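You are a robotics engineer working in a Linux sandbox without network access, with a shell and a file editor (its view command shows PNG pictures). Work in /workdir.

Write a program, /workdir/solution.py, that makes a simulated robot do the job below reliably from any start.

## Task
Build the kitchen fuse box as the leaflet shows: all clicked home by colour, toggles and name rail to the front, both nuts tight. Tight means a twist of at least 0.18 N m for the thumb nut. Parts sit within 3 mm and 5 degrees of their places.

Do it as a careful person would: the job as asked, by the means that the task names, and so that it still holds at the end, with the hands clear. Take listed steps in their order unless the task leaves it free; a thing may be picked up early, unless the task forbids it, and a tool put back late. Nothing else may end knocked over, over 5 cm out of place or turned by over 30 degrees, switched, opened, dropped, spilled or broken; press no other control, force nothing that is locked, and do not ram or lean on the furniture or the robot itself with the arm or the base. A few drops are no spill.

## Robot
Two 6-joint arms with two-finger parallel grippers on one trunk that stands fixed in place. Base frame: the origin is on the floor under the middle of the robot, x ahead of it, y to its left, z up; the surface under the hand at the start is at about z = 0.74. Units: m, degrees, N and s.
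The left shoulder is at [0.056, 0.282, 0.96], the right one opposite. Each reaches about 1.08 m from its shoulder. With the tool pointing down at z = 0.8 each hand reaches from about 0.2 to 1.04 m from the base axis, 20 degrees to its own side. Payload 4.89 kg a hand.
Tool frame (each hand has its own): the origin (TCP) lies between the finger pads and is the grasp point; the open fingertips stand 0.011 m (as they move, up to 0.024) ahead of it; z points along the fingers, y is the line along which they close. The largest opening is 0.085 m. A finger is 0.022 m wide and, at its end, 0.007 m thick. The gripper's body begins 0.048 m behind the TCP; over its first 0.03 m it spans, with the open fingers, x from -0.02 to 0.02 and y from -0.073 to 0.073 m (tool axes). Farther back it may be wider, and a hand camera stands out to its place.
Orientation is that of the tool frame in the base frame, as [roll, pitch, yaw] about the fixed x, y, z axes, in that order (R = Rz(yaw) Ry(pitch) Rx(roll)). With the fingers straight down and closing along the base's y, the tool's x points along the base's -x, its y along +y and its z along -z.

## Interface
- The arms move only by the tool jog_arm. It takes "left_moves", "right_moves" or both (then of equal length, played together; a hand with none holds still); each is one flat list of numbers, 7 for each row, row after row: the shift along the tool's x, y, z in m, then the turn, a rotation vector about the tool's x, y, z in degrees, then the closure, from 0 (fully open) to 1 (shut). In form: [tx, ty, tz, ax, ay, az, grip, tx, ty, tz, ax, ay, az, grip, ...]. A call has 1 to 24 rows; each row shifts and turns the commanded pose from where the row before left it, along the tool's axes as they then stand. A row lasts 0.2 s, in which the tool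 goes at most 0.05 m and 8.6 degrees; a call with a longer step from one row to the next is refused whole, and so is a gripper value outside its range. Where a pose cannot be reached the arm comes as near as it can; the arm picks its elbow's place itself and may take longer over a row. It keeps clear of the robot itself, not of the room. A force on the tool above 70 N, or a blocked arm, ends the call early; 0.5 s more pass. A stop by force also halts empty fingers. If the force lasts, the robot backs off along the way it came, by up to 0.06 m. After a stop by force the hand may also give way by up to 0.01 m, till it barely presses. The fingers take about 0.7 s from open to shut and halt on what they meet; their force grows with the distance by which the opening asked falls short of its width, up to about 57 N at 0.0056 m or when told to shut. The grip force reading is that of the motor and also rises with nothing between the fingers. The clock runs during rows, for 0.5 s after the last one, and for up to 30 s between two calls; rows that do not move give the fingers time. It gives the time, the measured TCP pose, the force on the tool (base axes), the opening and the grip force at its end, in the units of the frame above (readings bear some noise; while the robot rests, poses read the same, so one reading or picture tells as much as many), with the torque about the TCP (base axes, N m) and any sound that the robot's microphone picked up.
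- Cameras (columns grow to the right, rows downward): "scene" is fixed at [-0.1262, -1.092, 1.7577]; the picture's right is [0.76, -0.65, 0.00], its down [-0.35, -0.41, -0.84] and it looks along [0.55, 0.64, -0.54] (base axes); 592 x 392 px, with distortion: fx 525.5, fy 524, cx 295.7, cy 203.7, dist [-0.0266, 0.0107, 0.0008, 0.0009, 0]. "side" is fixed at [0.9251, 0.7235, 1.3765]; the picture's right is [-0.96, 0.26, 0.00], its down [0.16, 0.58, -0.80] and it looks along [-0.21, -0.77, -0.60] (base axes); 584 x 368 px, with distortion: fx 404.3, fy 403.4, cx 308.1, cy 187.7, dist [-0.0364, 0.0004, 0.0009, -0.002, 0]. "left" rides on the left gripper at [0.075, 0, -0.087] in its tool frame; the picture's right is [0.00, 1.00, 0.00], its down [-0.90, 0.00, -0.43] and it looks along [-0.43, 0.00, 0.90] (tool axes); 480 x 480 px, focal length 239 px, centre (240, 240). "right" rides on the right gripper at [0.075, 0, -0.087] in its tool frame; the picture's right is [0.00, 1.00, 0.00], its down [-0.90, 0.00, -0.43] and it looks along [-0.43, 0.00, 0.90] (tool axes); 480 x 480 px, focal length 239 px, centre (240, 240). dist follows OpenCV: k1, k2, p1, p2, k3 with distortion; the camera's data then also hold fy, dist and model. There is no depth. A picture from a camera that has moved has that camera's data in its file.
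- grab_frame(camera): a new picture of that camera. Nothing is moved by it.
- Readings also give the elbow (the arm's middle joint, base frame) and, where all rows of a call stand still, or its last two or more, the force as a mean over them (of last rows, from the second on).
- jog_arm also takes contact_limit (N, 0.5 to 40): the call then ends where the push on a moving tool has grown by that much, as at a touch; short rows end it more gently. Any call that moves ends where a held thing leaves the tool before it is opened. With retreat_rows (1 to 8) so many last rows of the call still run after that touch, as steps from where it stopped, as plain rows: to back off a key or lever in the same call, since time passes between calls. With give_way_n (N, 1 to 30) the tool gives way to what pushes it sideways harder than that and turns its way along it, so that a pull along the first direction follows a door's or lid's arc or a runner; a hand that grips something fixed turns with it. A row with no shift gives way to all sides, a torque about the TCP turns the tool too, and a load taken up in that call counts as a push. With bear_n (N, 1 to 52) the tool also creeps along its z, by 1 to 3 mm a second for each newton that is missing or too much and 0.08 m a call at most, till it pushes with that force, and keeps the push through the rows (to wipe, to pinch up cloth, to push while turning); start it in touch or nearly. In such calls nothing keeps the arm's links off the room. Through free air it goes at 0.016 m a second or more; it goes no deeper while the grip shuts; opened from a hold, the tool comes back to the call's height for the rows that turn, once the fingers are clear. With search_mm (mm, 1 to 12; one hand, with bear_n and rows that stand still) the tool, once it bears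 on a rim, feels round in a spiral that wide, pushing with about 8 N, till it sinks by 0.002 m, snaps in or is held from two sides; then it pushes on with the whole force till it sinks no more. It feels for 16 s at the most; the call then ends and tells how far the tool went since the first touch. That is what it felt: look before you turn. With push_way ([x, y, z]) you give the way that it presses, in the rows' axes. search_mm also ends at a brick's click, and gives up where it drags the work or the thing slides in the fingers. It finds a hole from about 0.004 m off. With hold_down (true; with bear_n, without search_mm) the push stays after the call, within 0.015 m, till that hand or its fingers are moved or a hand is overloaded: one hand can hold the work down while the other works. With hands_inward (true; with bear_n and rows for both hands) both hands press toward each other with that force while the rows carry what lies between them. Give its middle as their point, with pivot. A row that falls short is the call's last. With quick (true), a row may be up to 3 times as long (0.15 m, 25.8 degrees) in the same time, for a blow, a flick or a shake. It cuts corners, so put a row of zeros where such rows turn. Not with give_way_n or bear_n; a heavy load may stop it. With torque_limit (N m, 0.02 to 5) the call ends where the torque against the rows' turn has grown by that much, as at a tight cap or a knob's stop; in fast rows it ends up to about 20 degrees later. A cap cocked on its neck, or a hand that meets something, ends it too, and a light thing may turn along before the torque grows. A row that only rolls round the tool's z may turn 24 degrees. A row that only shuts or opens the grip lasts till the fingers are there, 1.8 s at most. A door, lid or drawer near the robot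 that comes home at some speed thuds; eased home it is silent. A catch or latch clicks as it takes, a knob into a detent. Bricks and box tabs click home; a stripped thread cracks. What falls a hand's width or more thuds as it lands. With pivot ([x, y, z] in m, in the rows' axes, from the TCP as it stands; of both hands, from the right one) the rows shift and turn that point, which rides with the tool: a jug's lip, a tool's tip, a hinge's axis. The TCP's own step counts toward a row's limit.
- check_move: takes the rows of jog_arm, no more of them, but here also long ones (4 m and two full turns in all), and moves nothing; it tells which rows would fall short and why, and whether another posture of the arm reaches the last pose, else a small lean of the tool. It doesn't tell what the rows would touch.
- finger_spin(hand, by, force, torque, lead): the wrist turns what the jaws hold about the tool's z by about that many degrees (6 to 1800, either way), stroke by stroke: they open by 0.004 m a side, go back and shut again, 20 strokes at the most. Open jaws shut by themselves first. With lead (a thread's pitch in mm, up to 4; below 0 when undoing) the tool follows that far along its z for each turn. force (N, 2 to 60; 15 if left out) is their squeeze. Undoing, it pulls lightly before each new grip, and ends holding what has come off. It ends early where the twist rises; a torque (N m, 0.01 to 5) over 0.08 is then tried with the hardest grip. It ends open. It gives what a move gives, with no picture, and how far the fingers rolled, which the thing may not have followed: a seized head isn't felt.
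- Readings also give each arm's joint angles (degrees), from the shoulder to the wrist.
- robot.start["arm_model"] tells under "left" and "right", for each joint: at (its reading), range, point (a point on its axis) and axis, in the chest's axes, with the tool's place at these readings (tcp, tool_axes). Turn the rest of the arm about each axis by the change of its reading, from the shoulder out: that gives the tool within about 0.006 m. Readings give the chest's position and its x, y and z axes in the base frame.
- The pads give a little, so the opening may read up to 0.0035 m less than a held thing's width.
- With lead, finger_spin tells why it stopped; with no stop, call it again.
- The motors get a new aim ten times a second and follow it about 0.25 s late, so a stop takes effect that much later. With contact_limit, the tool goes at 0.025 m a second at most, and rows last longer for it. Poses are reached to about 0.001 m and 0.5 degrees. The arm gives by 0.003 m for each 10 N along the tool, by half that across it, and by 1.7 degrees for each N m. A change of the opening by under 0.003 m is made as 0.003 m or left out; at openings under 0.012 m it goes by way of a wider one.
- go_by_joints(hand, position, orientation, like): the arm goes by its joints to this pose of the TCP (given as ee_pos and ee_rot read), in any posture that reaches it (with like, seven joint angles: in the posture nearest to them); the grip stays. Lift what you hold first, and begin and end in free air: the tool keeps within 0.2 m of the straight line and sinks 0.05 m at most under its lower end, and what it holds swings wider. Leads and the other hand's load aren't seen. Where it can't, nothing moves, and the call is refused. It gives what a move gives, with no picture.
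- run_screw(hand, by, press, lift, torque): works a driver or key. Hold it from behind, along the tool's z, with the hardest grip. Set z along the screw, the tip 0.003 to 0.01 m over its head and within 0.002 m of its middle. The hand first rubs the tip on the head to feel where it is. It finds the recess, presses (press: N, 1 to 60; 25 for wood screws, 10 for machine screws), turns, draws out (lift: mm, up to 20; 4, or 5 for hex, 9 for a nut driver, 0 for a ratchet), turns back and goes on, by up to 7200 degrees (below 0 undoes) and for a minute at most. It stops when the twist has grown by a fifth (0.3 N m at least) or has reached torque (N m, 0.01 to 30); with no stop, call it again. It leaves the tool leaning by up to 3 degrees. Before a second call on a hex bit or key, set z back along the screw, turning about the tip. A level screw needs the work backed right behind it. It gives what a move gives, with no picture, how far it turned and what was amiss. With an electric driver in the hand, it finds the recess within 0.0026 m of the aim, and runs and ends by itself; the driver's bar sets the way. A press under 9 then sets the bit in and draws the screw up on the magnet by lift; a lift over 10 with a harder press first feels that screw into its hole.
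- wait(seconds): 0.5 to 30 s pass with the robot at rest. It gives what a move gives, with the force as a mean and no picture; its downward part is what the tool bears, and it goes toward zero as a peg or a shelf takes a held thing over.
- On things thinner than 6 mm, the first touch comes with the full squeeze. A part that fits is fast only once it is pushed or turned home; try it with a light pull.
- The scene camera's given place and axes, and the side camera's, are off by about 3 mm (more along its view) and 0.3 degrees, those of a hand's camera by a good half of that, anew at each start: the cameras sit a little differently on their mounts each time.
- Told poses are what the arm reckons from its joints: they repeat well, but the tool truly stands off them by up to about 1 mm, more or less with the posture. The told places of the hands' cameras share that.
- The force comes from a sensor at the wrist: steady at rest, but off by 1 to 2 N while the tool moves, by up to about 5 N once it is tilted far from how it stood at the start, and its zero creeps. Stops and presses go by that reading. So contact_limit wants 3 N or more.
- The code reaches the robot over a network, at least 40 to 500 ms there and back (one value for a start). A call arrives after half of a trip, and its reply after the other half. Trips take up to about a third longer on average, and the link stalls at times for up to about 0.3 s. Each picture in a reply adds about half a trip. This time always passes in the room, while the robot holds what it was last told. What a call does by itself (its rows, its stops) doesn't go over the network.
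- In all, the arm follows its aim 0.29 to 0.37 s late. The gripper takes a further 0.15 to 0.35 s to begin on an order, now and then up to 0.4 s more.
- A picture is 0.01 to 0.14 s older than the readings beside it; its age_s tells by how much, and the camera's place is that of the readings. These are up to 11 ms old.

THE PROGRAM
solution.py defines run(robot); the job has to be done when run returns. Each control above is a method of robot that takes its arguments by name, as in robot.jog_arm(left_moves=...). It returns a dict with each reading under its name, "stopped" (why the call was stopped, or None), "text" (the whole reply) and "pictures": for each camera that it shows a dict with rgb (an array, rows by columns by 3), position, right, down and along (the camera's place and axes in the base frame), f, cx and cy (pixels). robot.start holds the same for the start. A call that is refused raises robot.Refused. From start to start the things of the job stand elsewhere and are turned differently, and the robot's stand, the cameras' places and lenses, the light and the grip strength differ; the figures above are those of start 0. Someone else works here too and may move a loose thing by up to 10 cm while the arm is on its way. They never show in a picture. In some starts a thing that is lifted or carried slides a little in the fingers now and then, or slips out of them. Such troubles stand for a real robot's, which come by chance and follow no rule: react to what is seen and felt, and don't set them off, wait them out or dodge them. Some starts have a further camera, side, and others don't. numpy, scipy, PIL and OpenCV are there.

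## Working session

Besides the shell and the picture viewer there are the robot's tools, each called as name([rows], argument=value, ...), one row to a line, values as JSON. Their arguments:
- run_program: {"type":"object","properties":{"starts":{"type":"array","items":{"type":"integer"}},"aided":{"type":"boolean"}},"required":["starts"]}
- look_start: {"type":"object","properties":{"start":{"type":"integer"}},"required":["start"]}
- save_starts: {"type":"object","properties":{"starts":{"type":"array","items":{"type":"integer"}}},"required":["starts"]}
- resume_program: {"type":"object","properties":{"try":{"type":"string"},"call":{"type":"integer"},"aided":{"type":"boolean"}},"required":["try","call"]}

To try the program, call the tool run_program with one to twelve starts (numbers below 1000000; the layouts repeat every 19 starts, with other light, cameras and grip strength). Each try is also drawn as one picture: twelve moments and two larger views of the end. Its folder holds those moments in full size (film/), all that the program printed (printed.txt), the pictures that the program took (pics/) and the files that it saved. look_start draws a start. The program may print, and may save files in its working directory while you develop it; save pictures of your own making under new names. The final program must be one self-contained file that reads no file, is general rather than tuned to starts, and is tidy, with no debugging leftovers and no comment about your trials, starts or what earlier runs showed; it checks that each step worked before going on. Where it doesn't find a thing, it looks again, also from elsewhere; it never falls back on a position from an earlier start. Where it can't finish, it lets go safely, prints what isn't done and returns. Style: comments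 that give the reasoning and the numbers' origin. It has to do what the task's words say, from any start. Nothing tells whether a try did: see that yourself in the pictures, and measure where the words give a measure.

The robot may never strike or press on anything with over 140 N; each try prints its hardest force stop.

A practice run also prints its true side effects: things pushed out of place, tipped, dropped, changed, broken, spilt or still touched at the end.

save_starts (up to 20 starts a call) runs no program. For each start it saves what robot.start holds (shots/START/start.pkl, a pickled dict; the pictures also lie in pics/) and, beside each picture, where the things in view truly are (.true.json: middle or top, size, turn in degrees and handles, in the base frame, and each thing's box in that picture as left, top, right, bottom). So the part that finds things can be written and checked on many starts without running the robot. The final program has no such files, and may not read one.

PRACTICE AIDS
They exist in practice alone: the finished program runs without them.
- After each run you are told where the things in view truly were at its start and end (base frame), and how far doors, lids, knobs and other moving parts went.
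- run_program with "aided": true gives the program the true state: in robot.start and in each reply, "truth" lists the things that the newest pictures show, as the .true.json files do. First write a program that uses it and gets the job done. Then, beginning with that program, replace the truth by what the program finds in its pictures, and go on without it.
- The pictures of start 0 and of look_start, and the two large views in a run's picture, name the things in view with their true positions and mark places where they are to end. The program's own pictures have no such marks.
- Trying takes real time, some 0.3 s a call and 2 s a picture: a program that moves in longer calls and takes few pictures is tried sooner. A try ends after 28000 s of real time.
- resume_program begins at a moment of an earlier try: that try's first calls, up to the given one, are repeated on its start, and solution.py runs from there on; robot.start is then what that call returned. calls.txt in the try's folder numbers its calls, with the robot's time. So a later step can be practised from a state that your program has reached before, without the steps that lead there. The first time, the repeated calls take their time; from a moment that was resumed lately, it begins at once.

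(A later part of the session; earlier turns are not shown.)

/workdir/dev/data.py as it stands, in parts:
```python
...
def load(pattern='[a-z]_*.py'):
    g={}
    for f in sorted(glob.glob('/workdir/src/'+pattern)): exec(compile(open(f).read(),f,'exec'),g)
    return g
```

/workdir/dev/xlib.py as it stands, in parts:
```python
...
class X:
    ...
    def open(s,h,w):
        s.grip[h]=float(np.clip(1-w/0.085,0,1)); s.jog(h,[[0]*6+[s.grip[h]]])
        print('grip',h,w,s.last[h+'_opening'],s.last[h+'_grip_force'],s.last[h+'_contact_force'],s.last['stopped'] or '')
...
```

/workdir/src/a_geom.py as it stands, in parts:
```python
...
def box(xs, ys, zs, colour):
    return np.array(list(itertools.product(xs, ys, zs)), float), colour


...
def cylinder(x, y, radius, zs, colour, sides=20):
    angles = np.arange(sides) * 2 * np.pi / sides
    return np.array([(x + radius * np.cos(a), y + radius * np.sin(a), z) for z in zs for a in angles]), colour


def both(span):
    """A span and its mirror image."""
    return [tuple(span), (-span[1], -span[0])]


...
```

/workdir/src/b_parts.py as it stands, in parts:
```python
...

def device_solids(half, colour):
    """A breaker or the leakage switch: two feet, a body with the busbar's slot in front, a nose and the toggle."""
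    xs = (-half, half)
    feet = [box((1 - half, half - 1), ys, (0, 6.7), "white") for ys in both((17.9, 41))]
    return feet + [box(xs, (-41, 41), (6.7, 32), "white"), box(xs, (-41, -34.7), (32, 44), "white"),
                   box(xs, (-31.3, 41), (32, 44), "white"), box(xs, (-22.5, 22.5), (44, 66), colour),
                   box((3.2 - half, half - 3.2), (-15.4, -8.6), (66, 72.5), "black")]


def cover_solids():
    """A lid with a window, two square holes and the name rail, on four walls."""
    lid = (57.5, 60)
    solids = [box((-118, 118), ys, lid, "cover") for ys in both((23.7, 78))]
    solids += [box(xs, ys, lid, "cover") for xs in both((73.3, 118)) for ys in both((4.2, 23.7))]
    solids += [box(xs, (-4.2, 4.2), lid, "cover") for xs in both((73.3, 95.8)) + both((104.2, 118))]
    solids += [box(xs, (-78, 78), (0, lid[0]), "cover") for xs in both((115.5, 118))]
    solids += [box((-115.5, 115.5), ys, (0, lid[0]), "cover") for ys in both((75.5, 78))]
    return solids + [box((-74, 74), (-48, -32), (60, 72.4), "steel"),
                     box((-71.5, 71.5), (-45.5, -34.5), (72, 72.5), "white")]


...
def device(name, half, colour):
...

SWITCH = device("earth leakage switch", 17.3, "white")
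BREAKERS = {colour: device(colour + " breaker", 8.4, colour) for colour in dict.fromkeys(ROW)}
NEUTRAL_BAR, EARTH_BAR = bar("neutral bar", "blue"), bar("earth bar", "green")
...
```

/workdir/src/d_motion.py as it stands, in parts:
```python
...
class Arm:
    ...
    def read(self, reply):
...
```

```bash
cd /workdir; cat src/e_vision.py; cat dev/b.sh
```

```text
# ---------------------------------------------------------------------------------------------------- seeing
# Things are found in two stages: templates of their view from above are run over the picture, then each good
# match is fitted by its edges and judged by how well its edges and colours agree with the picture.

def tint(rgb):
    """Log brightness and two log colour ratios, which do not change with the amount of light."""
    log = np.log(np.maximum(rgb, 0) + 8)
    return np.stack([log.mean(-1), log[..., 0] - log[..., 1], log[..., 2] - log[..., 1]], -1)


def likeness(seen, expected):
    """From 0 to 1, how like an expected tint a seen one is. Shade and glare change hue least and brightness most."""
    size = np.linalg.norm(expected[..., 1:], axis=-1)
    way, change = unit(expected[..., 1:] + 1e-6), seen - expected
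    along = (change[..., 1] * way[..., 0] + change[..., 2] * way[..., 1]) / (0.11 + 0.3 * size)
    across = (change[..., 1] * way[..., 1] - change[..., 2] * way[..., 0]) / (0.11 + 0.1 * size)
    return np.exp(-0.5 * (along ** 2 + across ** 2 + (change[..., 0] / 0.42) ** 2))


def trace(scene, origin, ways):
    """For rays into a scene of (shape, pose): the distance, colour and normal at the first hit, and whose it is."""
    depth, owner = np.full(len(ways), 1e5), np.full(len(ways), -1)
    colour, normal = np.tile(np.array(COLOURS["table"], float), (len(ways), 1)), np.zeros((len(ways), 3))
    for i, (shape, frame) in enumerate(scene):
        start, local = apply(inverse(frame), origin), ways @ frame[:3, :3]
        middle = shape.middle - start
        near = np.flatnonzero(middle @ middle - (local @ middle) ** 2 < shape.radius ** 2)
        if len(near):
            reach, face = shape.cast(start, local[near])
            first = reach < depth[near]
            near, face = near[first], face[first]
            depth[near], owner[near] = reach[first], i
            colour[near], normal[near] = shape.colours[shape.solid_of[face]], shape.normals[face] @ frame[:3, :3].T
    return depth, colour, normal, owner


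def shaded(colour, normal):
    """The light comes from above: upright faces show about three quarters as bright."""
    return colour * (0.75 + 0.25 * np.maximum(normal[:, 2:], 0))


class Picture:
    """A hand camera's picture, evened out for light, with the camera's pose and the part that the hand leaves free."""

    def __init__(self, shot, mount, opening):
        axes = Rotation.from_matrix(np.stack([shot["right"], shot["down"], shot["along"]], 1)).as_matrix()
        self.tool = pose(np.multiply(shot["position"], 1000), axes) @ inverse(CAMERA)
        self.camera = self.tool @ mount
        self.eye = self.camera[:3, 3]
        self.focal, self.centre = shot["f"], np.array([shot["cx"], shot["cy"]]) - 0.5
        self.free = np.ones(shot["rgb"].shape[:2], np.uint8)
        for corners, _ in hand_solids(opening)[:9]:
            cv2.fillConvexPoly(self.free, cv2.convexHull(self.project(apply(self.tool, corners)).astype(np.int32)), 0)
        self.free = cv2.erode(self.free, np.ones((5, 5), np.uint8), borderValue=0)
        # Table, plate, cover and paper are all light grey, and some of them fill a part of every picture.
        rgb = shot["rgb"].astype(np.float32)
        samples = cv2.blur(rgb, (3, 3))[::4, ::4][self.free[::4, ::4] > 0]
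        tints = tint(samples)
        pale = np.linalg.norm(tints[:, 1:], axis=1) < 0.3
        pale &= tints[:, 0] > np.percentile(tints[:, 0], 95) - 0.5
        self.rgb = rgb * (np.float32((176, 180, 178)) / np.median(samples[pale] if pale.any() else samples, axis=0))
        self.smooth = cv2.GaussianBlur(self.rgb, (0, 0), 0.8)

    def project(self, points):
        local = apply(inverse(self.camera), points)
        return self.focal * local[:, :2] / np.maximum(local[:, 2:], 5) + self.centre

    def rays(self, pixels):
        return unit(np.c_[(pixels - self.centre) / self.focal, np.ones(len(pixels))]) @ self.camera[:3, :3].T

    def shows(self, pixels):
        column, row = np.clip(np.round(pixels), 0, np.subtract(self.free.shape[::-1], 1)).astype(int).T
        return self.free[row, column] > 0

    @staticmethod
    def sample(image, pixels):
        pixels = pixels.astype(np.float32)
        return cv2.remap(image, pixels[..., 0], pixels[..., 1], cv2.INTER_CUBIC, borderMode=cv2.BORDER_REPLICATE)

    def crossings(self, points, ways):
        """For points on edges: their pixels, the edges' normals in the picture, and pixels per mm across the edge."""
        pixels = self.project(points)
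        along = unit(self.project(points + 0.5 * ways) - pixels)
        normals = np.c_[-along[:, 1], along[:, 0]]
        gain = np.stack([dot(self.project(points + 0.1 * axis) - pixels, normals) for axis in np.eye(3)], 1) / 0.1
        return pixels, normals, gain

    def steps(self, pixels, normals, contrast, reach):
        """Looks across each edge for steps in colour: where they are, to a fraction of a pixel, and how clear (1 is plain).

        Where a strong contrast is expected, only steps that go the expected way count.
        """
        offsets = np.arange(-reach - 1.5, reach + 1.6, 0.5)
        along = normals[:, ::-1] * (1, -1)
        line = pixels[:, None] + offsets[:, None] * normals[:, None]
        colours = sum(self.sample(self.rgb, line + side * along[:, None]) for side in (-1.5, -0.5, 0.5, 1.5)) / 4
        change = colours[:, 4:] - colours[:, :-4] + colours[:, 3:-1] - colours[:, 1:-3]
        strong = np.linalg.norm(contrast, axis=1, keepdims=True) > 0.45
        slope = np.where(strong, dot(change, unit(contrast)[:, None]), np.linalg.norm(change, axis=2))
        before, peak, after = slope[:, :-2], slope[:, 1:-1], slope[:, 2:]
        place = offsets[3:-3] + 0.25 * np.clip((before - after) / np.minimum(before - 2 * peak + after, -1e-6), -1, 1)
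        level = colours[:, 3:-3].mean(2) + 25
        return place, np.where((peak >= before) & (peak > after), np.maximum(peak / level - 0.07, 0) / 0.3, 0)


def most_met(clearness, effects, reach):
    """Of several trial moves, given by how far each shifts every edge, how well each lands the edges on steps."""
    met = cv2.dilate(clearness.astype(np.float32), np.ones((1, 5)))
    index = np.clip(np.round(2 * (effects + reach)), 0, met.shape[1] - 1).astype(int)
    return met[np.arange(len(met))[:, None], index].mean(0)


def find_mount(shot):
    """The camera's place on the hand, from the light strips on the sides of the open fingers; None if unclear.

    Each strip lies between a dark pad and a dark finger, so its long edges show on any background. Its rear end
    and the pad's tip show in most lights. A mark is a point, the way of its edge and the way to the lighter side.
    """
    inner, outer, rear = 43.75, 48.85, -26.5
    marks = [((11, side * y, z), Z, side * np.sign(47 - y) * Y) for side in (-1, 1) for y in (inner, outer) for z in range(-24, -6, 2)]
    marks += [((11, side * y, rear), Y, Z) for side in (-1, 1) for y in np.linspace(inner + 1.5, outer - 1.5, 9)]
    marks += [((x, side * OPEN / 2, 11), X, Z) for side in (-1, 1) for x in np.linspace(-6, 6, 9)]
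    points, ways, inward = np.array(marks, float).transpose(1, 0, 2)
    picture, mount = Picture(shot, CAMERA, OPEN), CAMERA
    for reach in (16, 2):
        picture.camera = picture.tool @ mount
        pixels, normals, gain = picture.crossings(apply(picture.tool, points), ways @ picture.tool[:3, :3].T)
        gain = gain @ picture.tool[:3, :3]
        place, clearness = picture.steps(pixels, normals, np.sign(dot(gain, inward))[:, None] * np.ones(3), reach)
        trials = np.array(list(itertools.product(np.linspace(-0.3, 0.3, 21) * reach, repeat=3)))
        shift = trials[most_met(np.tanh(clearness / 2), -gain @ trials.T, reach).argmax()] * (reach > 2)
        for tolerance in (2, 1, 0.5):
            trust = np.tanh(clearness) / (1 + ((place + (gain @ shift)[:, None]) / tolerance) ** 2) ** 2
            misses, weights = place[np.arange(len(place)), trust.argmax(1)], np.sqrt(trust.max(1))
            shift = np.linalg.lstsq(-gain * weights[:, None], misses * weights, rcond=None)[0]
        mount = shifted(mount, shift)
    find_mount.last = (misses + gain @ shift).reshape(8, -1).mean(1), weights.reshape(8, -1).mean(1)
    return mount if weights[:36].mean() > 0.6 and weights[36:].mean() > 0.4 else None


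def outline(picture, shape, frame, scene):
    """The edge points of a shape that should show in the picture, with the contrast expected across each."""
    points, ways = apply(frame, shape.edge_points), shape.edge_ways @ frame[:3, :3].T
    distance = np.linalg.norm(points - picture.eye, axis=1)
    chosen = np.flatnonzero(picture.shows(picture.project(points)) & (np.abs(dot(ways, points - picture.eye)) < 0.93 * distance))
    chosen = chosen[::len(chosen) // 700 + 1]
    pixels, normals, _ = picture.crossings(points[chosen], ways[chosen])
    sides = np.vstack([pixels + offset * normals for offset in (-0.25, 0.25, -1.5, 1.5)])
    depth, colour, normal, _ = trace([(shape, frame)] + scene, picture.eye, picture.rays(sides))
    depth, colour = depth.reshape(4, -1), np.log(shaded(colour, normal) + 8).reshape(4, -1, 3)
    normal = normal.reshape(4, -1, 3)
    contrast = colour[1] - colour[0]
    real = (np.abs(contrast).max(1) > 0.02) | (dot(normal[0], normal[1]) < 0.85) | (np.abs(depth[0] - depth[1]) > 4)
    alone = (np.abs(colour[2:] - colour[:2]).max((0, 2)) < np.maximum(0.1, 0.4 * np.abs(contrast).max(1)))
    keep = (np.abs(depth[:2].min(0) - distance[chosen]) < 0.012 * distance[chosen]) & real & alone
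    return chosen[keep], contrast[keep]


def fit(picture, shape, frame, scene, spread, reach=5, axes=np.eye(3)):
    """Moves a shape till its edges lie on those in the picture.

    spread: how far the given pose may be off, along and about the axes. reach: the same in pixels.
    """
    moved = np.zeros(6)
    for stage, span in enumerate((reach, 3, 2)):
        if stage < 2:
            chosen, contrast = outline(picture, shape, frame, scene)
        if len(chosen) < 12:
            break
        points, middle = apply(frame, shape.edge_points[chosen]), apply(frame, shape.middle)
        pixels, normals, gain = picture.crossings(points, shape.edge_ways[chosen] @ frame[:3, :3].T)
        place, clearness = picture.steps(pixels, normals, contrast, span)
        clearness = np.tanh(clearness) * np.clip(np.linalg.norm(contrast, axis=1, keepdims=True) / 0.6, 0.3, 1)
        effect = np.c_[gain @ axes, np.radians(np.cross(points - middle, gain) @ axes)]
        expected, each = np.zeros(len(chosen)), np.arange(len(chosen))
        if stage == 0:
            # First the one shift in the picture that meets most steps, so that parallel edges are not mixed up.
            shifts = np.array(list(itertools.product(np.arange(-span, span + 0.1), repeat=2)))
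            votes = most_met(clearness, normals @ shifts.T, span) * (1 - 0.08 * (shifts ** 2).sum(1) / span ** 2)
            expected = normals @ shifts[votes.argmax()]
        for tolerance in ((2.5, 2, 1.5, 1), (1.5, 1, 0.7), (0.7, 0.5))[stage]:
            trust = clearness / (1 + ((place - expected[:, None]) / tolerance) ** 2) ** 2
            best = trust.argmax(1)
            # An edge is good to about 0.4 pixels, and neighbours err alike: no more than 60 count as independent.
            weights = trust[each, best] * min(1, 60 / len(chosen)) / 0.4 ** 2
            change = np.linalg.solve(effect.T * weights @ effect + np.diag(np.power(spread, -2.0)),
                                     effect.T @ (weights * place[each, best]) - moved / np.square(spread))
            expected = effect @ change
        moved += change
        frame = shifted(turned(frame, axes @ change[3:], middle), axes @ change[:3])
    return frame


def agreement(picture, shape, frame, scene):
    """How well the picture bears out a pose, from 0 to 1, and which share of the shape it shows."""
    corners = picture.project(apply(frame, shape.corners))
    low, high = np.maximum(corners.min(0), -200), np.minimum(corners.max(0), 700)
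    chosen, contrast = outline(picture, shape, frame, scene)
    if len(chosen) < 12:
        return 0.0, 0.0
    grid = np.stack(np.meshgrid(*np.linspace(low, high, 34).T), -1).reshape(-1, 2)
    depth, colour, normal, owner = trace([(shape, frame)], picture.eye, picture.rays(grid))
    own = np.flatnonzero(owner == 0)
    seen = own[picture.shows(grid[own]) & (trace(scene, picture.eye, picture.rays(grid[own]))[0] > depth[own] - 1)]
    if len(seen) < 12:
        return 0.0, 0.0
    # Each material has its say, so that a toggle or a brass strip on the wrong side tells.
    alike = likeness(tint(picture.sample(picture.smooth, grid[seen][None])[0]), tint(shaded(colour[seen], normal[seen])))
    _, material, counts = np.unique(colour[seen] @ (1, 1e3, 1e6), return_inverse=True, return_counts=True)
    colours = np.exp(np.average(np.log(0.05 + np.bincount(material, alike) / counts), weights=np.sqrt(counts)))
    pixels, normals, _ = picture.crossings(apply(frame, shape.edge_points[chosen]), shape.edge_ways[chosen] @ frame[:3, :3].T)
    place, clearness = picture.steps(pixels, normals, contrast, 2)
    edges = np.average((np.minimum(1, 2 * clearness) * np.exp(-0.5 * (place / 0.8) ** 2)).max(1),
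                       weights=np.clip(np.linalg.norm(contrast, axis=1) / 0.6, 0.15, 1))
    agreement.last = edges, colours
    return edges * np.sqrt(colours), len(seen) / len(own)


CELL, LEVEL, WAYS = 2.5, 5.0, 12  # the template search's steps: mm across, mm up, and edge directions per half turn


def spread_out(points, count):
    """The indices of that many points, each as far as can be from those before it."""
    chosen, distance = [], np.full(len(points), np.inf)
    for _ in range(count):
        chosen.append(distance.argmax())
        distance = np.minimum(distance, np.linalg.norm(points - points[chosen[-1]], axis=1))
    return np.array(chosen)


@functools.lru_cache(maxsize=None)
def template(kind, rest):
    """What shows of a resting part from straight above: 40 edge points with their headings, 40 coloured points."""
    frame, eye = kind.rests[rest], 1e4 * Z
    scene = [(kind.shape, frame)]
    points, ways = apply(frame, kind.shape.edge_points), kind.shape.edge_ways @ frame[:3, :3].T
    sides = [trace(scene, eye, unit(points + s * np.cross(Z, ways) - eye)) for s in (-1.2, 1.2)]
    heights = [np.where(owner == 0, eye[2] - depth, -5) for depth, _, _, owner in sides]
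    differ = (np.abs(sides[0][1] - sides[1][1]).max(1) > 35) | (np.minimum(*heights) < 0)
    edges = np.flatnonzero(differ & (np.abs(np.maximum(*heights) - points[:, 2]) < 3) & (np.abs(ways[:, 2]) < 0.8))
    edges = edges[spread_out(points[edges], 40)]
    grid = np.stack(np.meshgrid(*np.linspace(points.min(0), points.max(0), 42)[1:-1, :2].T, [0]), -1).reshape(-1, 3)
    depth, colour, _, owner = trace(scene, eye, unit(grid - eye))
    grid, colour = (eye + unit(grid - eye) * depth[:, None])[owner == 0], colour[owner == 0]
    materials, material, counts = np.unique(colour, axis=0, return_inverse=True, return_counts=True)
    # Strong colours and small patches get more than their share, as they tell most.
    shares = np.sqrt(counts) * (0.5 + np.linalg.norm(tint(materials)[:, 1:], axis=1))
    faces = [(point, tuple(materials[i])) for i, count in enumerate(np.floor(40 * shares / shares.sum()).astype(int)) if count
             for point in grid[material == i][np.linspace(0, counts[i] - 1, count + 2).astype(int)[1:-1]]]
    return points[edges], np.degrees(np.arctan2(ways[edges, 1], ways[edges, 0])), faces


class Overhead:
    """A picture as seen from straight above, level by level, between two corners in x and y."""

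    def __init__(self, picture, low, high, floor):
        self.picture, self.low, self.floor = picture, np.array(low[:2]), floor
        self.size = tuple(int(n) for n in np.subtract(high[:2], low[:2]) // CELL + 1)
        blur = max(0.5, 0.4 * CELL * picture.focal / abs(picture.eye[2] - floor))
        self.source = np.dstack([tint(cv2.GaussianBlur(picture.rgb, (0, 0), blur)), picture.free])
        self.layers, self.maps = {}, {}

    def layer(self, level):
        """At one height: the tints, what is hidden, and the edges' strength and doubled direction."""
        if level not in self.layers:
            picture = self.picture
            corner = np.array([*self.low, self.floor + level * LEVEL])
            to_camera = picture.camera[:3, :3].T @ np.stack([CELL * X, CELL * Y, corner - picture.eye], 1)
            lens = np.array([[picture.focal, 0, picture.centre[0]], [0, picture.focal, picture.centre[1]], [0, 0, 1]])
            flat = cv2.warpPerspective(self.source, lens @ to_camera, self.size, flags=cv2.INTER_LINEAR | cv2.WARP_INVERSE_MAP)
            ahead = np.add.outer(to_camera[2, 1] * np.arange(self.size[1]), to_camera[2, 0] * np.arange(self.size[0])) + to_camera[2, 2] > 0
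            hidden = cv2.erode(flat[..., 3] * ahead, np.ones((3, 3))) < 0.99
            dx, dy = (cv2.Sobel(flat[..., :3], cv2.CV_32F, *order, scale=0.25) for order in ((1, 0), (0, 1)))
            power = dot(dx, dx) + dot(dy, dy) + 1e-6
            self.layers[level] = flat[..., :3], hidden, np.tanh(power / 0.02), (dot(dy, dy) - dot(dx, dx)) / power, -2 * dot(dx, dy) / power
        return self.layers[level]

    def map(self, level, what):
        """From 0 to 3, how well each cell suits an edge (what: its direction's number) or a face (what: its colour)."""
        if (level, what) not in self.maps:
            tints, hidden, strength, cosine, sine = self.layer(level)
            if isinstance(what, tuple):
                suits = likeness(tints, tint(np.float32(what)))
            else:
                along = np.maximum(np.float32(np.cos(2 * np.pi * what / WAYS)) * cosine + np.float32(np.sin(2 * np.pi * what / WAYS)) * sine, 0)
                suits = cv2.dilate(strength * along ** 2, cv2.getStructuringElement(cv2.MORPH_CROSS, (3, 3)))
            suits = (3.49 * suits + 0.3).astype(np.uint8)
            suits[hidden] = 1
            self.maps[level, what] = np.pad(suits, 70)
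        return self.maps[level, what]

    def matches(self, kind, rest, count):
        """The poses at which a resting part's template matches best, each with its score from 0 to 1."""
        points, headings, faces = template(kind, rest)
        points = np.vstack([points] + [point for point, _ in faces])
        levels = np.round(points[:, 2] / LEVEL).astype(int).tolist()
        step = min(12, np.degrees(2.4 * CELL / np.linalg.norm(points[:, :2], axis=1).max()))
        yaws = [0] if kind.round and not rest else np.arange(0, 360, step)
        width, height = self.size
        best, best_yaw = np.zeros((height, width), np.uint8), np.zeros((height, width), np.uint8)
        for i, yaw in enumerate(yaws):
            cells = (np.round(points @ turn(yaw * Z).T / CELL).astype(int) + 70).tolist()
            whats = (np.round((headings + yaw) * WAYS / 180).astype(int) % WAYS).tolist() + [colour for _, colour in faces]
            total = np.zeros_like(best)
            for (x, y, _), level, what in zip(cells, levels, whats):
                total += self.map(level, what)[y:y + height, x:x + width]
            best_yaw[total > best] = i
            np.maximum(best, total, out=best)
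        found = []
        for _ in range(count):
            y, x = np.unravel_index(best.argmax(), best.shape)
            place = (*(self.low + CELL * np.array([x, y])), self.floor)
            found.append((best[y, x] / 3 / len(points), pose(place, turn(yaws[best_yaw[y, x]] * Z)) @ kind.rests[rest]))
            cv2.circle(best, (int(x), int(y)), int(0.35 * kind.shape.radius / CELL) + 3, 0, -1)
        return found


def rested(picture, kind, frame, scene):
    """A pose moved along the line of sight, which keeps its look, till it stands on what is under it."""
    for _ in range(2):
        middle = apply(frame, kind.centre)
        ground = 2000 - trace(scene, np.array([*middle[:2], 2000]), -Z[None])[0][0]
        rise = np.clip(ground - apply(frame, kind.shape.corners)[:, 2].min(), -40, 90)
        frame = shifted(frame, (middle - picture.eye) * rise / (middle - picture.eye)[2])
    return frame


def fit_lying(picture, kind, frame, scene, reach=5):
    """Fits a part that lies flat as posed or, if that agrees clearly better, tilted. Gives score, share seen, pose."""
    flat = fit(picture, kind.shape, frame, scene, (8, 8, 0.7, 0.4, 0.4, 0.01 if kind.round else 8), reach)
    result = (*agreement(picture, kind.shape, flat, scene), flat)
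    if 0.25 < result[0] < 0.88:
        loose = flat
        for _ in range(2):
            loose = fit(picture, kind.shape, loose, scene, (6, 6, 5, 6, 6, 0.01 if kind.round else 5), 4)
        other = (*agreement(picture, kind.shape, loose, scene), loose)
        if other[0] > result[0] + 0.07:
            return other
    return result
#!/bin/bash
# b.sh extra-files... : all of src + extras -> solution.py
cd /workdir; cat src/*.py "$@" > solution.py
```

```bash
cd /workdir; cat dev/data.py dev/v2.py dev/dimfit.py dev/mock.py dev/s1.py dev/e4.py; cat dev/box.json | head -c 1500
```

```text
import glob,json,pickle,cv2,numpy as np,os,re
from mock import truth_of
BOX={int(k):v for k,v in json.load(open('/workdir/dev/box.json')).items()}
def shot(f):
    f=os.path.splitext(f)[0]; d=json.load(open(f+'.json')); d={k:(np.array(v) if isinstance(v,list) else v) for k,v in d.items()}
    d['rgb']=cv2.imread(f+'.png')[...,::-1].copy(); d['side']='left' if f.endswith('left') else 'right'; d['file']=f; return d
def shots(run): return [shot(f) for f in sorted(glob.glob(f'/workdir/runs/{run}/pics/*.png')) if re.search('left|right',os.path.basename(f))]
SURVEYS=sorted(int(d.split('start')[1]) for d in glob.glob('/workdir/runs/007_*'))
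def sheet(ims,cols,scale=1,name='/workdir/tmp/v.png'):
    ims=[cv2.resize(np.ascontiguousarray(i),None,fx=scale,fy=scale,interpolation=cv2.INTER_AREA if scale<1 else cv2.INTER_CUBIC) for i in ims]
    h=max(i.shape[0] for i in ims); w=max(i.shape[1] for i in ims); out=np.zeros((h*-(-len(ims)//cols),w*cols,3),np.uint8)
    for k,i in enumerate(ims): out[k//cols*h:k//cols*h+i.shape[0],k%cols*w:k%cols*w+i.shape[1]]=i
    cv2.imwrite(name,out[...,::-1])
def load(pattern='[a-z]_*.py'):
    g={}
    for f in sorted(glob.glob('/workdir/src/'+pattern)): exec(compile(open(f).read(),f,'exec'),g)
    return g
from data import *
import time,sys
globals().update(load('[a-e]_*.py')); np.set_printoptions(precision=1,suppress=True,linewidth=170)
KIND={'fuse box cover':COVER,'earth leakage switch':SWITCH,'hob breaker':BREAKERS['yellow'],'appliance breaker':BREAKERS['blue'],'socket breaker':BREAKERS['grey'],'light breaker':BREAKERS['red'],'neutral bar':NEUTRAL_BAR,'earth bar':EARTH_BAR,'comb busbar':BUSBAR,'thumb nut':NUT,'fuse box base':BASE}
def truths(s):
    T=[(KIND[t['name']],np.array(t['centre'])*1000) for t in truth_of(s%19) if t['name'] in KIND and t['name']!='fuse box base']
    return T+[(BASE,np.array([*BOX[s%19],800.]))]
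def draw(pic,items):
    im=np.clip(255*(pic.rgb/255.).clip(0,2)**0.7,0,255).astype(np.uint8); im=cv2.resize(im,None,fx=2,fy=2,interpolation=cv2.INTER_CUBIC)
    for kind,frame,scene,txt in items:
        ch,_=outline(pic,kind.shape,frame,scene)
        for u in pic.project(apply(frame,kind.shape.edge_points[ch])): cv2.circle(im,tuple(np.round(u*2+0.5).astype(int).tolist()),0,(255,0,255),-1)
        cv2.putText(im,txt,tuple(np.round(pic.project(apply(frame,kind.shape.middle)[None])[0]*2).astype(int).tolist()),0,0.5,(255,255,0),1)
    return im
if __name__=='__main__':
  rows=[]
  for s in map(int,sys.argv[1].split(',')):
    S=shots(f'007_start{s}'); M={p['side']:find_mount(p) for p in S[:2]}; T=truths(s); B=pose((*BOX[s%19],750.8),turn(-90*Z))
    for k in map(int,sys.argv[2].split(',')):
        p=S[k]; t=time.time(); pic=Picture(p,M[p['side']],85); c=apply(B,[(-410,-250,0),(410,215,0)]); o=Overhead(pic,c.min(0),c.max(0),750.8); items=[]; tm=0
        for kind in dict.fromkeys(KIND.values()):
            scene=[(WORKPLACE,B)]+([] if kind is BASE else [(BASE.shape,B)])
            for r in range({SWITCH:3,NEUTRAL_BAR:2,EARTH_BAR:2}.get(kind,1)):
                t0=time.time(); ms=o.matches(kind,r,4); tm+=time.time()-t0
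                for cs,fr in ms:
                    if cs<0.5: continue
                    best=None
                    for flip in(0,180):
                        f=rested(pic,kind,turned(fr,flip*Z,apply(fr,kind.shape.middle)),scene); res=fit_lying(pic,kind,f,scene); agreement(pic,kind.shape,res[2],scene)
                        if best is None or res[0]>best[0]: best=(*res,getattr(agreement,'last',(0,0)),flip)
                    sc,sh,f,ec,flip=best; mid=apply(f,kind.shape.middle); d=min((mid-c for kk,c in T if kk is kind),key=np.linalg.norm)
                    rows.append((s,k,kind.name,r,cs,sc,sh,*ec,np.linalg.norm(d),flip))
                    if len(sys.argv)>3 and (sc>0.4 or np.linalg.norm(d)<12): print(f'{s} {k} {kind.name[:14]:14s} r{r} coarse {cs:.2f} score {sc:.2f} e {ec[0]:.2f} c {ec[1]:.2f} share {sh:.2f} flip {flip}',d if np.linalg.norm(d)<30 else 'FALSE')
                    if sc>0.5: items.append((kind,f,scene,f'{sc:.2f}'))
        if len(sys.argv)>3: print('time',time.time()-t,tm)
  pickle.dump(rows,open('/workdir/tmp/rows.pkl','wb'))
  sheet([draw(pic,items)[:640]],1)
from v3 import *
def dimfit(make,P,obs,rounds=3):
    """make(**P)->solids ; obs = list of [pic, frame, scene]"""
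    keys=list(P)
    for r in range(rounds):
        sh=Shape(make(**P),spacing=2); H=np.eye(len(keys))*0.5; g=np.zeros(len(keys)); res=[]
        D=[]
        for k in keys:
            c=np.vstack([c for c,_ in make(**{**P,k:P[k]+0.1})]); D.append((c[sh.ends[:,0]]*(1-sh.shares)+c[sh.ends[:,1]]*sh.shares-sh.edge_points)/0.1)
        D=np.array(D)
        for o in obs:
            pic,f,scene=o; f=o[1]=fit(pic,sh,f,scene,(3,3,1.0,0.5,0.5,3),3); ch,con=outline(pic,sh,f,scene)
            if len(ch)<30: continue
            pts=apply(f,sh.edge_points[ch]); px,n,gain=pic.crossings(pts,sh.edge_ways[ch]@f[:3,:3].T); pl,cl=pic.steps(px,n,con,2)
            tr=np.tanh(cl)/(1+(pl/1.0)**2)**2; b=tr.argmax(1); e=pl[np.arange(len(b)),b]; w=tr.max(1)*np.clip(np.linalg.norm(con,axis=1)/0.6,0.3,1)*min(1,60/len(ch))/0.16
            J=np.c_[np.einsum('kni,ni->nk',D[:,ch]@f[:3,:3].T,gain),gain,np.radians(np.cross(pts-apply(f,sh.middle),gain))]
            A=J.T*w@J; A[-6:,-6:]+=np.diag(np.power([3,3,0.6,0.4,0.4,3],-2.)); bb=J.T@(w*e); K=A[:-6,-6:]@np.linalg.inv(A[-6:,-6:])
            H+=A[:-6,:-6]-K@A[-6:,:-6]; g+=bb[:-6]-K@bb[-6:]; res+=list(abs(e[tr.max(1)>0.1]))
        d=np.linalg.solve(H,g); P={k:P[k]+v for k,v in zip(keys,d)}
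    print('median',np.median(res).round(2),'n',len(obs),{k:(round(float(P[k]),2),round(float(s),2)) for k,s in zip(keys,np.sqrt(np.diag(np.linalg.inv(H))))}); return P
def pics():
    for s in SURVEYS[:8]:
        S=shots(f'007_start{s}'); M={p['side']:find_mount(p) for p in S[:2]}
        for p in S[3:]: yield s,Picture(p,M[p['side']],85)
    for f in sorted(glob.glob('../runs/004_start2/*.pkl')):
        p=pickle.load(open(f,'rb')); yield 2,Picture(p,find_mount(p),85)
def dev(half,nose,y,ny,nz0,sh,top,tx,t0,t1,tz,s0,s1,fi,fz,sy,sr,sx,colour):
    xs=(-half,half)
    feet=[box((1-half,half-1),ys,(0,fz),'white') for ys in both((fi,y))]
    return feet+[box(xs,(-y,y),(fz,nz0),'white'),box(xs,(-y,s0),(nz0,sh),'white'),box(xs,(s1,-ny),(nz0,sh),'white'),box(xs,(ny,y),(nz0,sh),'white'),
      box((-nose,nose),(-ny,ny),(nz0,top),colour),box((-tx,tx),(t0,t1),(top,tz),'black')]+[cylinder(x,sy,sr,(sh-1,sh+.2),'black',8) for x in((0,) if colour!='white' else (-sx,sx))]
if __name__=='__main__':
    obs={k:[] for k in(BREAKERS['blue'],BREAKERS['red'],SWITCH)}
    for s,pic in pics():
        B=pose((*BOX[s%19],750.8),turn(-90*Z)); T=[(kk,pose((*c[:2],750.8),turn(-90*Z))) for kk,c in truths(s) if 'breaker' in kk.name or kk is SWITCH and s==2]
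        for kind,f in T:
            m=apply(f,kind.shape.middle)
            if kind in obs and np.linalg.norm(m-pic.eye)<270 and pic.shows(pic.project(m[None]))[0]:
                obs[kind].append([pic,f,[(WORKPLACE,B),(BASE.shape,B)]+[(k2.shape,f2) for k2,f2 in T if f2 is not f]])
    for kind,o in obs.items():
        h=17.3 if kind is SWITCH else 8.4; col='white' if kind is SWITCH else kind.name.split()[0]
        dimfit(lambda **P:dev(**P,colour=col),dict(half=h,nose=h-.1,y=41,ny=22.5,nz0=32,sh=44,top=66,tx=h-3.2,t0=-15.4,t1=-8.6,tz=72.5,s0=-34.7,s1=-31.3,fi=17.9,fz=6.7,sy=32,sr=3,sx=9),o)
"""Kinematic stand-in for the robot: no physics, blank pictures."""
import pickle,json,numpy as np
from scipy.spatial.transform import Rotation as R_
def truth_of(start):
    import glob
    out={}
    for f in glob.glob(f'/workdir/shots/{start}/pics/*.true.json'):
        d=json.load(open(f)); d=d if isinstance(d,list) else d.get('things',d)
        for t in d: out[(t['name'],tuple(np.round(t['centre'],2)))]=t
    return list(out.values())
class Mock:
    class Refused(Exception): pass
    def __init__(s,start):
        s.start=pickle.load(open(f'/workdir/shots/{start}/start.pkl','rb')); s.start['truth']=truth_of(start); s.t=0; s.calls=0
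        s.T={h:(np.array(s.start[h+'_ee_pos']),R_.from_euler('xyz',s.start[h+'_ee_rot'],degrees=True).as_matrix()) for h in('left','right')}
        s.w={'left':.085,'right':.085}
    def reply(s):
        r=dict(stopped=None,text='',t=s.t,truth=s.start['truth'])
        for h,(p,R) in s.T.items():
            r.update({h+'_ee_pos':p.round(4).tolist(),h+'_ee_rot':R_.from_matrix(R).as_euler('xyz',degrees=True).round(1).tolist(),h+'_contact_force':[0,0,0],h+'_moment':[0,0,0],h+'_opening':s.w[h]})
        return r
    def jog_arm(s,**k):
        s.calls+=1
        for h in s.T:
            rows=np.reshape(k.get(h+'_moves',[]),(-1,7)); assert len(rows)<=24
            for r in rows:
                assert np.linalg.norm(r[:3])<=.05 and (np.linalg.norm(r[3:6])<=8.6 or not r[:5].any() and abs(r[5])<=24) and 0<=r[6]<=1,r
                p,R=s.T[h]; s.T[h]=(p+R@r[:3],R@R_.from_rotvec(r[3:6],degrees=True).as_matrix()); s.w[h]=.085*(1-r[6]); s.t+=.2
        s.t+=.8
        return s.reply()
    def grab_frame(s,camera):
        r=dict(text='',stopped=None,truth=s.start['truth']); r['pictures']={camera:s.start['pictures'][camera]}; s.t+=.4; return r

def run(robot):
    import pickle,time
    arms={s:Arm(robot,s) for s in('left','right')}
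    tr={}
    def note(r):
        for t in r.get('truth') or []: tr[t['name']]=t
    note(robot.start)
    if 'fuse box base' in tr: c=np.array(tr['fuse box base']['centre'])*1000
    else: c=np.array(tr['fuse box cover']['centre'])*1000-(90,277,0)
    B=pose((c[0],c[1],750.8),turn(-90*Z))
    TALL=Shape([box((-400,400),(-140,200),(0,100),'mat')])
    obs=Obstacles([(WORKPLACE,B),(Shape(LEAFLET),B),(TALL,B)])
    def shot(a,name):
        r=robot.grab_frame(camera=a.side); p=dict(r['pictures'][a.side]); p['truth']=r.get('truth'); p['opening']=a.opening/1000; p['side']=a.side; note(r)
        if not hasattr(robot,'calls'): pickle.dump(p,open(name+'.pkl','wb'))
    park=lambda s: pose(np.array((430,-620,1090))*mirror(s),DOWN)
    act=[arms['right']]
    arms['left'].travel(park('left'),obs,750)
    def look(target,dist,name,way=-Z):
        opts=[(cost+(0 if a is act[0] else 90),T,a) for a in arms.values() for cost,T in [view_of(a,obs,target,dist,way)]]
        cost,T,a=min(opts,key=lambda o:o[0])
        if T is None: print('no view',name); return
        if a is not act[0]: act[0].travel(park(act[0].side),obs,750); act[0]=a
        a.travel(T,obs,750); shot(a,name)
    look(np.array((690.,0,750)),480,'over')
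    look(apply(B,(270,-10,0)),300,'sv0'); look(apply(B,(60,110,0)),300,'sv1'); look(apply(B,(0,-130,0)),300,'sv2')
    obs0=obs
    obs=Obstacles([(WORKPLACE,B),(Shape(LEAFLET),B),(Shape([box((-400,400),(-140,200),(0,85),'mat')]),B)])
    for n in('earth leakage switch','neutral bar','earth bar'):
        if n in tr: look(np.array(tr[n]['centre'])*1000,210,'cl_'+n.split()[0]+n.split()[1][0])
    look(apply(B,(-250,-10,0)),300,'sv3')
def run(robot):
    x=X(robot); b=np.array(thing(robot.start,'fuse box base')[0]['centre']); b[2]=0.7506
    P=lambda u,v,z: b+np.array([v,-u,z])/1000
    def truth(h,name,tag):
        p=x.shot(h,tag)
        for t in p['truth']:
            if t['name']==name: c=(np.array(t['centre'])-b)*1000; print('   truth',name,(-c[1]).round(1),c[0].round(1),c[2].round(1),t['yaw'],t['tilt'],t['foot_top_z'])
    def place(h,name,src,dst,w,R,pre,hi,tag,stepz=1.5,fmax=42):
        print('==',tag)
        x.grip[h]=1-(w+20)/85; T=np.array([0,0,tip(w)])
        s=P(*src)+T; d=P(*dst)+T
        goto(x,h,[s[0],s[1],b[2]+0.15],R); goto(x,h,s,R); show(x,h,'at',s)
        x.grip[h]=1.; x.jog(h,[[0]*6+[1]]); show(x,h,'shut',s)
        goto(x,h,[s[0],s[1],d[2]+hi/1000]); show(x,h,'lifted',s)
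        goto(x,h,d+[0,0,hi/1000]); goto(x,h,d+[0,0,pre/1000]); show(x,h,'above',d); truth(h,name,tag+'_a')
        goto(x,h,d+[0,0,-0.002],step=0.001,contact_limit=4); show(x,h,'touch',d)
        for i in range(16):
            goto(x,h,x.cmd[h][0]-[0,0,stepz/1000]); show(x,h,f'cmd{(x.cmd[h][0][2]-d[2])*1000:.1f}',d)
            if x.last[h+'_contact_force'][2]>fmax or 'click' in x.last['text'] or abs(x.last[h+'_contact_force'][2])>fmax: break
        goto(x,h,[x.cmd[h][0][0],x.cmd[h][0][1],x.pose(h)[0][2]+0.0025]); show(x,h,'pull',d)
        x.grip[h]=1-(w+10)/85; x.jog(h,[[0]*6+[x.grip[h]]]); show(x,h,'open',d)
        goto(x,h,[d[0],d[1],b[2]+0.15]); truth(h,name,tag+'_b')
    goto(x,'left',[0.5,0.5,1.05],DOWN)
    RL=rv([0,0,-90])@DOWN   # camera on the left
    nb=thing(robot.start,'neutral bar')[0]; c=(np.array(nb['centre'])-b)*1000
    if nb['tilt']==0:
        x.grip['right']=0.6; goto(x,'right',P(-c[1],c[0],150),rv([0,0,nb['yaw']])@DOWN)
        goto(x,'right',P(-c[1],c[0],8)+[0,0,tip(14)]); x.grip['right']=1; x.jog('right',[[0]*6+[1]]); goto(x,'right',P(-c[1],c[0],30)); 
        goto(x,'right',P(-c[1],c[0],40),RL); goto(x,'right',P(-c[1],c[0],8.3)+[0,0,tip(14)]); x.grip['right']=0.6; x.jog('right',[[0]*6+[0.6]]); goto(x,'right',P(-c[1],c[0],100))
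        place('right','neutral bar',(-c[1],c[0],8),(-45,59,25.4+8),14,RL,12,60,'nbar')
    place('right','earth leakage switch',(200,-50,46),(-54,0,25.4+46),45,RL,28,85,'rcd')
    for k,(n,u,v) in enumerate([('hob',330,80),('appliance',270,-50),('appliance',190,80),('socket',260,80),('socket',375,-50),('light',322,-50)]):
        place('right',n+' breaker',(u+4,v,46),(-27+18*k+4,0,25.4+46),45,RL,48,85,f'brk{k}',stepz=1.5 if k<2 else 3)
    goto(x,'right',[0.55,-0.45,1.05],DOWN)
    RR=rv([0,0,90])@DOWN
    place('left','comb busbar',(-315,-79-9.5,13+12.5),(0,-51.5,25.4+36+12.5),7,RL,14,60,'bus')
    place('left','fuse box cover',(-277,90-40,61.5),(0,-40,25.4+61.5),12,RL,30,90,'cover',stepz=3,fmax=20)
    h='left'; s=P(-190,-100,6)+[0,0,tip(27)]; d=P(-100,0,85.4+6)+[0,0,tip(27)]
    x.grip[h]=0.4; goto(x,h,s+[0,0,0.12],DOWN); goto(x,h,s); x.grip[h]=1; x.jog(h,[[0]*6+[1]]); show(x,h,'shut',s)
    goto(x,h,s+[0,0,0.12]); goto(x,h,d+[0,0,0.035]); goto(x,h,d+[0,0,0.018]); truth(h,'thumb nut','nut_a')
    goto(x,h,d,step=0.001,contact_limit=4); show(x,h,'touch',d)
    x.jog(h,[[0]*6+[1]]*2,bear_n=8,search_mm=3); show(x,h,'search',d); truth(h,'thumb nut','nut_b')
    for i in range(2):
        x.last=robot.finger_spin(hand=h,by=720,force=20,torque=0.25,lead=1.0); show(x,h,'spin',d); truth(h,'thumb nut',f'nut_c{i}')
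{"0": [755, 0], "1": [755, 50], "2": [655, -50], "3": [755, -50], "4": [805, -50], "5": [705, 100], "6": [655, -50], "7": [805, 100], "8": [705, 50], "9": [855, -100], "10": [655, 50], "11": [655, 50], "12": [805, 50], "13": [805, 0], "14": [705, 50], "15": [805, -100], "16": [655, -50], "17": [755, 0], "18": [855, -50]}
```

View /workdir/start0/pics/000_side.png

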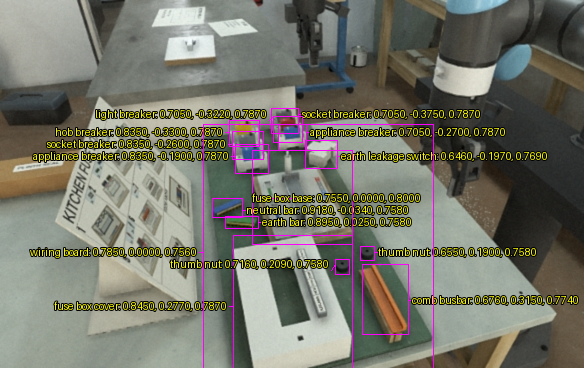

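```bash
cd /workdir; python - <<'E'
import re
s=open('src/b_parts.py').read()
old=s[s.index('def device_solids'):s.index('def cover_solids')]
new='''def device_solids(half, colour):
    """A breaker or the leakage switch: two feet, a body with the busbar's slot in front, a nose, toggle and screws."""
    xs, nose = (-half, half), half - 0.5
    solids = [box((1 - half, half - 1), ys, (0, 6.5), "white") for ys in both((18.1, 41.1))]
    solids += [box(xs, ys, (32, 43.8), "white") for ys in ((-41.1, -34.8), (-31.3, -22.5), (22.5, 41.1))]
    solids += [cylinder(x, 32, 3.2, (43, 44), "black", 8) for x in ((0,) if half < 10 else (-9, 9))]
    return solids + [box(xs, (-41.1, 41.1), (6.5, 32), "white"), box((-nose, nose), (-22.5, 22.5), (32, 65.8), colour),
                     box((3 - nose, nose - 3), (-15.5, -8.5), (65.8, 72), "black")]


'''
s=s.replace(old,new).replace('device("earth leakage switch", 17.3','device("earth leakage switch", 17.5').replace('" breaker", 8.4,','" breaker", 8.5,')
open('src/b_parts.py','w').write(s)
E
cd dev; time python v2.py 19,20,23,24,25,26,27,28,30,33,35,36 2,3,4,5,6,7,8,9
```

```text
real	6m23.023s
user	10m43.183s
sys	0m4.195s
```

```bash
cd /workdir/dev; cat > r1.py <<'E'
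import pickle,numpy as np,collections
rows=pickle.load(open('/workdir/tmp/rows.pkl','rb'))
by=collections.defaultdict(list)
for r in rows: by[r[2],r[3]].append(r)
for k,v in by.items():
    a=np.array([r[4:] for r in v]); good=(a[:,5]<7)&(a[:,2]>0.8); bad=(a[:,5]>14)&(a[:,2]>0.5)
    q=lambda x,p: np.round(np.percentile(x,p),2) if len(x) else None
    print(k,good.sum(),bad.sum(),'\n  true coarse',q(a[good,0],[0,10,50]),'score',q(a[good,1],[0,10,50]),'e',q(a[good,3],[10,50]),'c',q(a[good,4],[10,50]),'err',q(a[good,5],[50,90]),'flips',(a[good,6]>0).sum(),'\n  false coarse',q(a[bad,0],[50,90,100]),'score',q(a[bad,1],[50,90,100]),'e',q(a[bad,3],[90,100]),'c',q(a[bad,4],[90,100]))
E
python r1.py; python -c "
import os;print(os.environ.get('OMP_NUM_THREADS'),os.environ.get('OPENBLAS_NUM_THREADS'))"
```

```text
('cover', 0) 3 228 
  true coarse [0.95 0.95 0.95] score [0.62 0.64 0.69] e [0.67 0.72] c [0.91 0.92] err [1.56 1.98] flips 0 
  false coarse [0.63 0.78 0.88] score [0.14 0.31 0.52] e [0.39 0.59] c [0.73 0.83]
('earth leakage switch', 0) 0 381 
  true coarse None score None e None c None err None flips 0 
  false coarse [0.65 0.68 0.83] score [0.16 0.24 0.44] e [0.36 0.6 ] c [0.54 0.73]
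('earth leakage switch', 1) 41 332 
  true coarse [0.78 0.85 0.92] score [0.69 0.74 0.81] e [0.82 0.85] c [0.78 0.87] err [1.41 2.59] flips 0 
  false coarse [0.7  0.76 0.89] score [0.21 0.34 0.6 ] e [0.44 0.68] c [0.79 0.96]
('earth leakage switch', 2) 41 330 
  true coarse [0.78 0.83 0.89] score [0.47 0.59 0.71] e [0.73 0.79] c [0.68 0.77] err [1.35 2.5 ] flips 0 
  false coarse [0.7  0.76 0.8 ] score [0.21 0.32 0.47] e [0.41 0.62] c [0.78 0.95]
('yellow breaker', 0) 25 105 
  true coarse [0.68 0.69 0.73] score [0.22 0.61 0.7 ] e [0.76 0.86] c [0.55 0.67] err [1.26 3.53] flips 2 
  false coarse [0.53 0.59 0.73] score [0.23 0.47 0.51] e [0.91 0.97] c [0.33 0.49]
('blue breaker', 0) 76 195 
  true coarse [0.57 0.65 0.73] score [0.42 0.62 0.73] e [0.81 0.89] c [0.57 0.71] err [1.31 2.91] flips 18 
  false coarse [0.55 0.65 0.77] score [0.16 0.5  0.6 ] e [0.83 0.97] c [0.36 0.51]
('grey breaker', 0) 59 324 
  true coarse [0.66 0.69 0.75] score [0.21 0.64 0.75] e [0.77 0.84] c [0.71 0.8 ] err [1.3 3.2] flips 3 
  false coarse [0.65 0.7  0.76] score [0.2  0.38 0.5 ] e [0.54 0.92] c [0.58 0.77]
('red breaker', 0) 24 119 
  true coarse [0.63 0.65 0.69] score [0.38 0.54 0.66] e [0.7  0.87] c [0.48 0.57] err [1.52 3.09] flips 0 
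  false coarse [0.53 0.59 0.77] score [0.25 0.4  0.47] e [0.78 0.86] c [0.34 0.54]
('neutral bar', 0) 50 297 
  true coarse [0.59 0.66 0.71] score [0.07 0.11 0.14] e [0.26 0.31] c [0.18 0.2 ] err [4.86 6.14] flips 20 
  false coarse [0.54 0.57 0.63] score [0.13 0.19 0.28] e [0.48 0.74] c [0.18 0.39]
('neutral bar', 1) 57 275 
  true coarse [0.61 0.7  0.84] score [0.23 0.61 0.76] e [0.84 0.9 ] c [0.49 0.66] err [1.34 2.65] flips 4 
  false coarse [0.62 0.7  0.8 ] score [0.22 0.42 0.68] e [0.7  0.91] c [0.57 0.69]
('earth bar', 0) 22 283 
  true coarse [0.57 0.59 0.66] score [0.1  0.1  0.14] e [0.24 0.34] c [0.15 0.18] err [5.5  6.36] flips 7 
  false coarse [0.53 0.55 0.61] score [0.21 0.3  0.44] e [0.73 0.9 ] c [0.21 0.39]
('earth bar', 1) 34 176 
  true coarse [0.57 0.63 0.76] score [0.27 0.44 0.68] e [0.65 0.86] c [0.37 0.61] err [2.4  5.77] flips 2 
  false coarse [0.54 0.6  0.7 ] score [0.24 0.45 0.62] e [0.87 0.99] c [0.56 0.71]
('thumb nut', 0) 48 233 
  true coarse [0.52 0.62 0.79] score [0.23 0.53 0.69] e [0.68 0.86] c [0.47 0.62] err [1.44 2.43] flips 27 
  false coarse [0.55 0.64 0.85] score [0.25 0.38 0.53] e [0.61 0.82] c [0.44 0.67]
('base', 0) 32 72 
  true coarse [0.71 0.73 0.79] score [0.68 0.71 0.76] e [0.82 0.87] c [0.72 0.75] err [1.5  2.32] flips 0 
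  false coarse [0.53 0.55 0.59] score [0.26 0.32 0.39] e [0.48 0.55] c [0.5  0.58]
('busbar', 0) 2 37 
  true coarse [0.62 0.65 0.77] score [0.61 0.63 0.71] e [0.81 0.85] c [0.61 0.68] err [5.53 6.02] flips 2 
  false coarse [0.64 0.77 0.83] score [0.23 0.57 0.67] e [0.72 0.87] c [0.7  0.81]
None None
```

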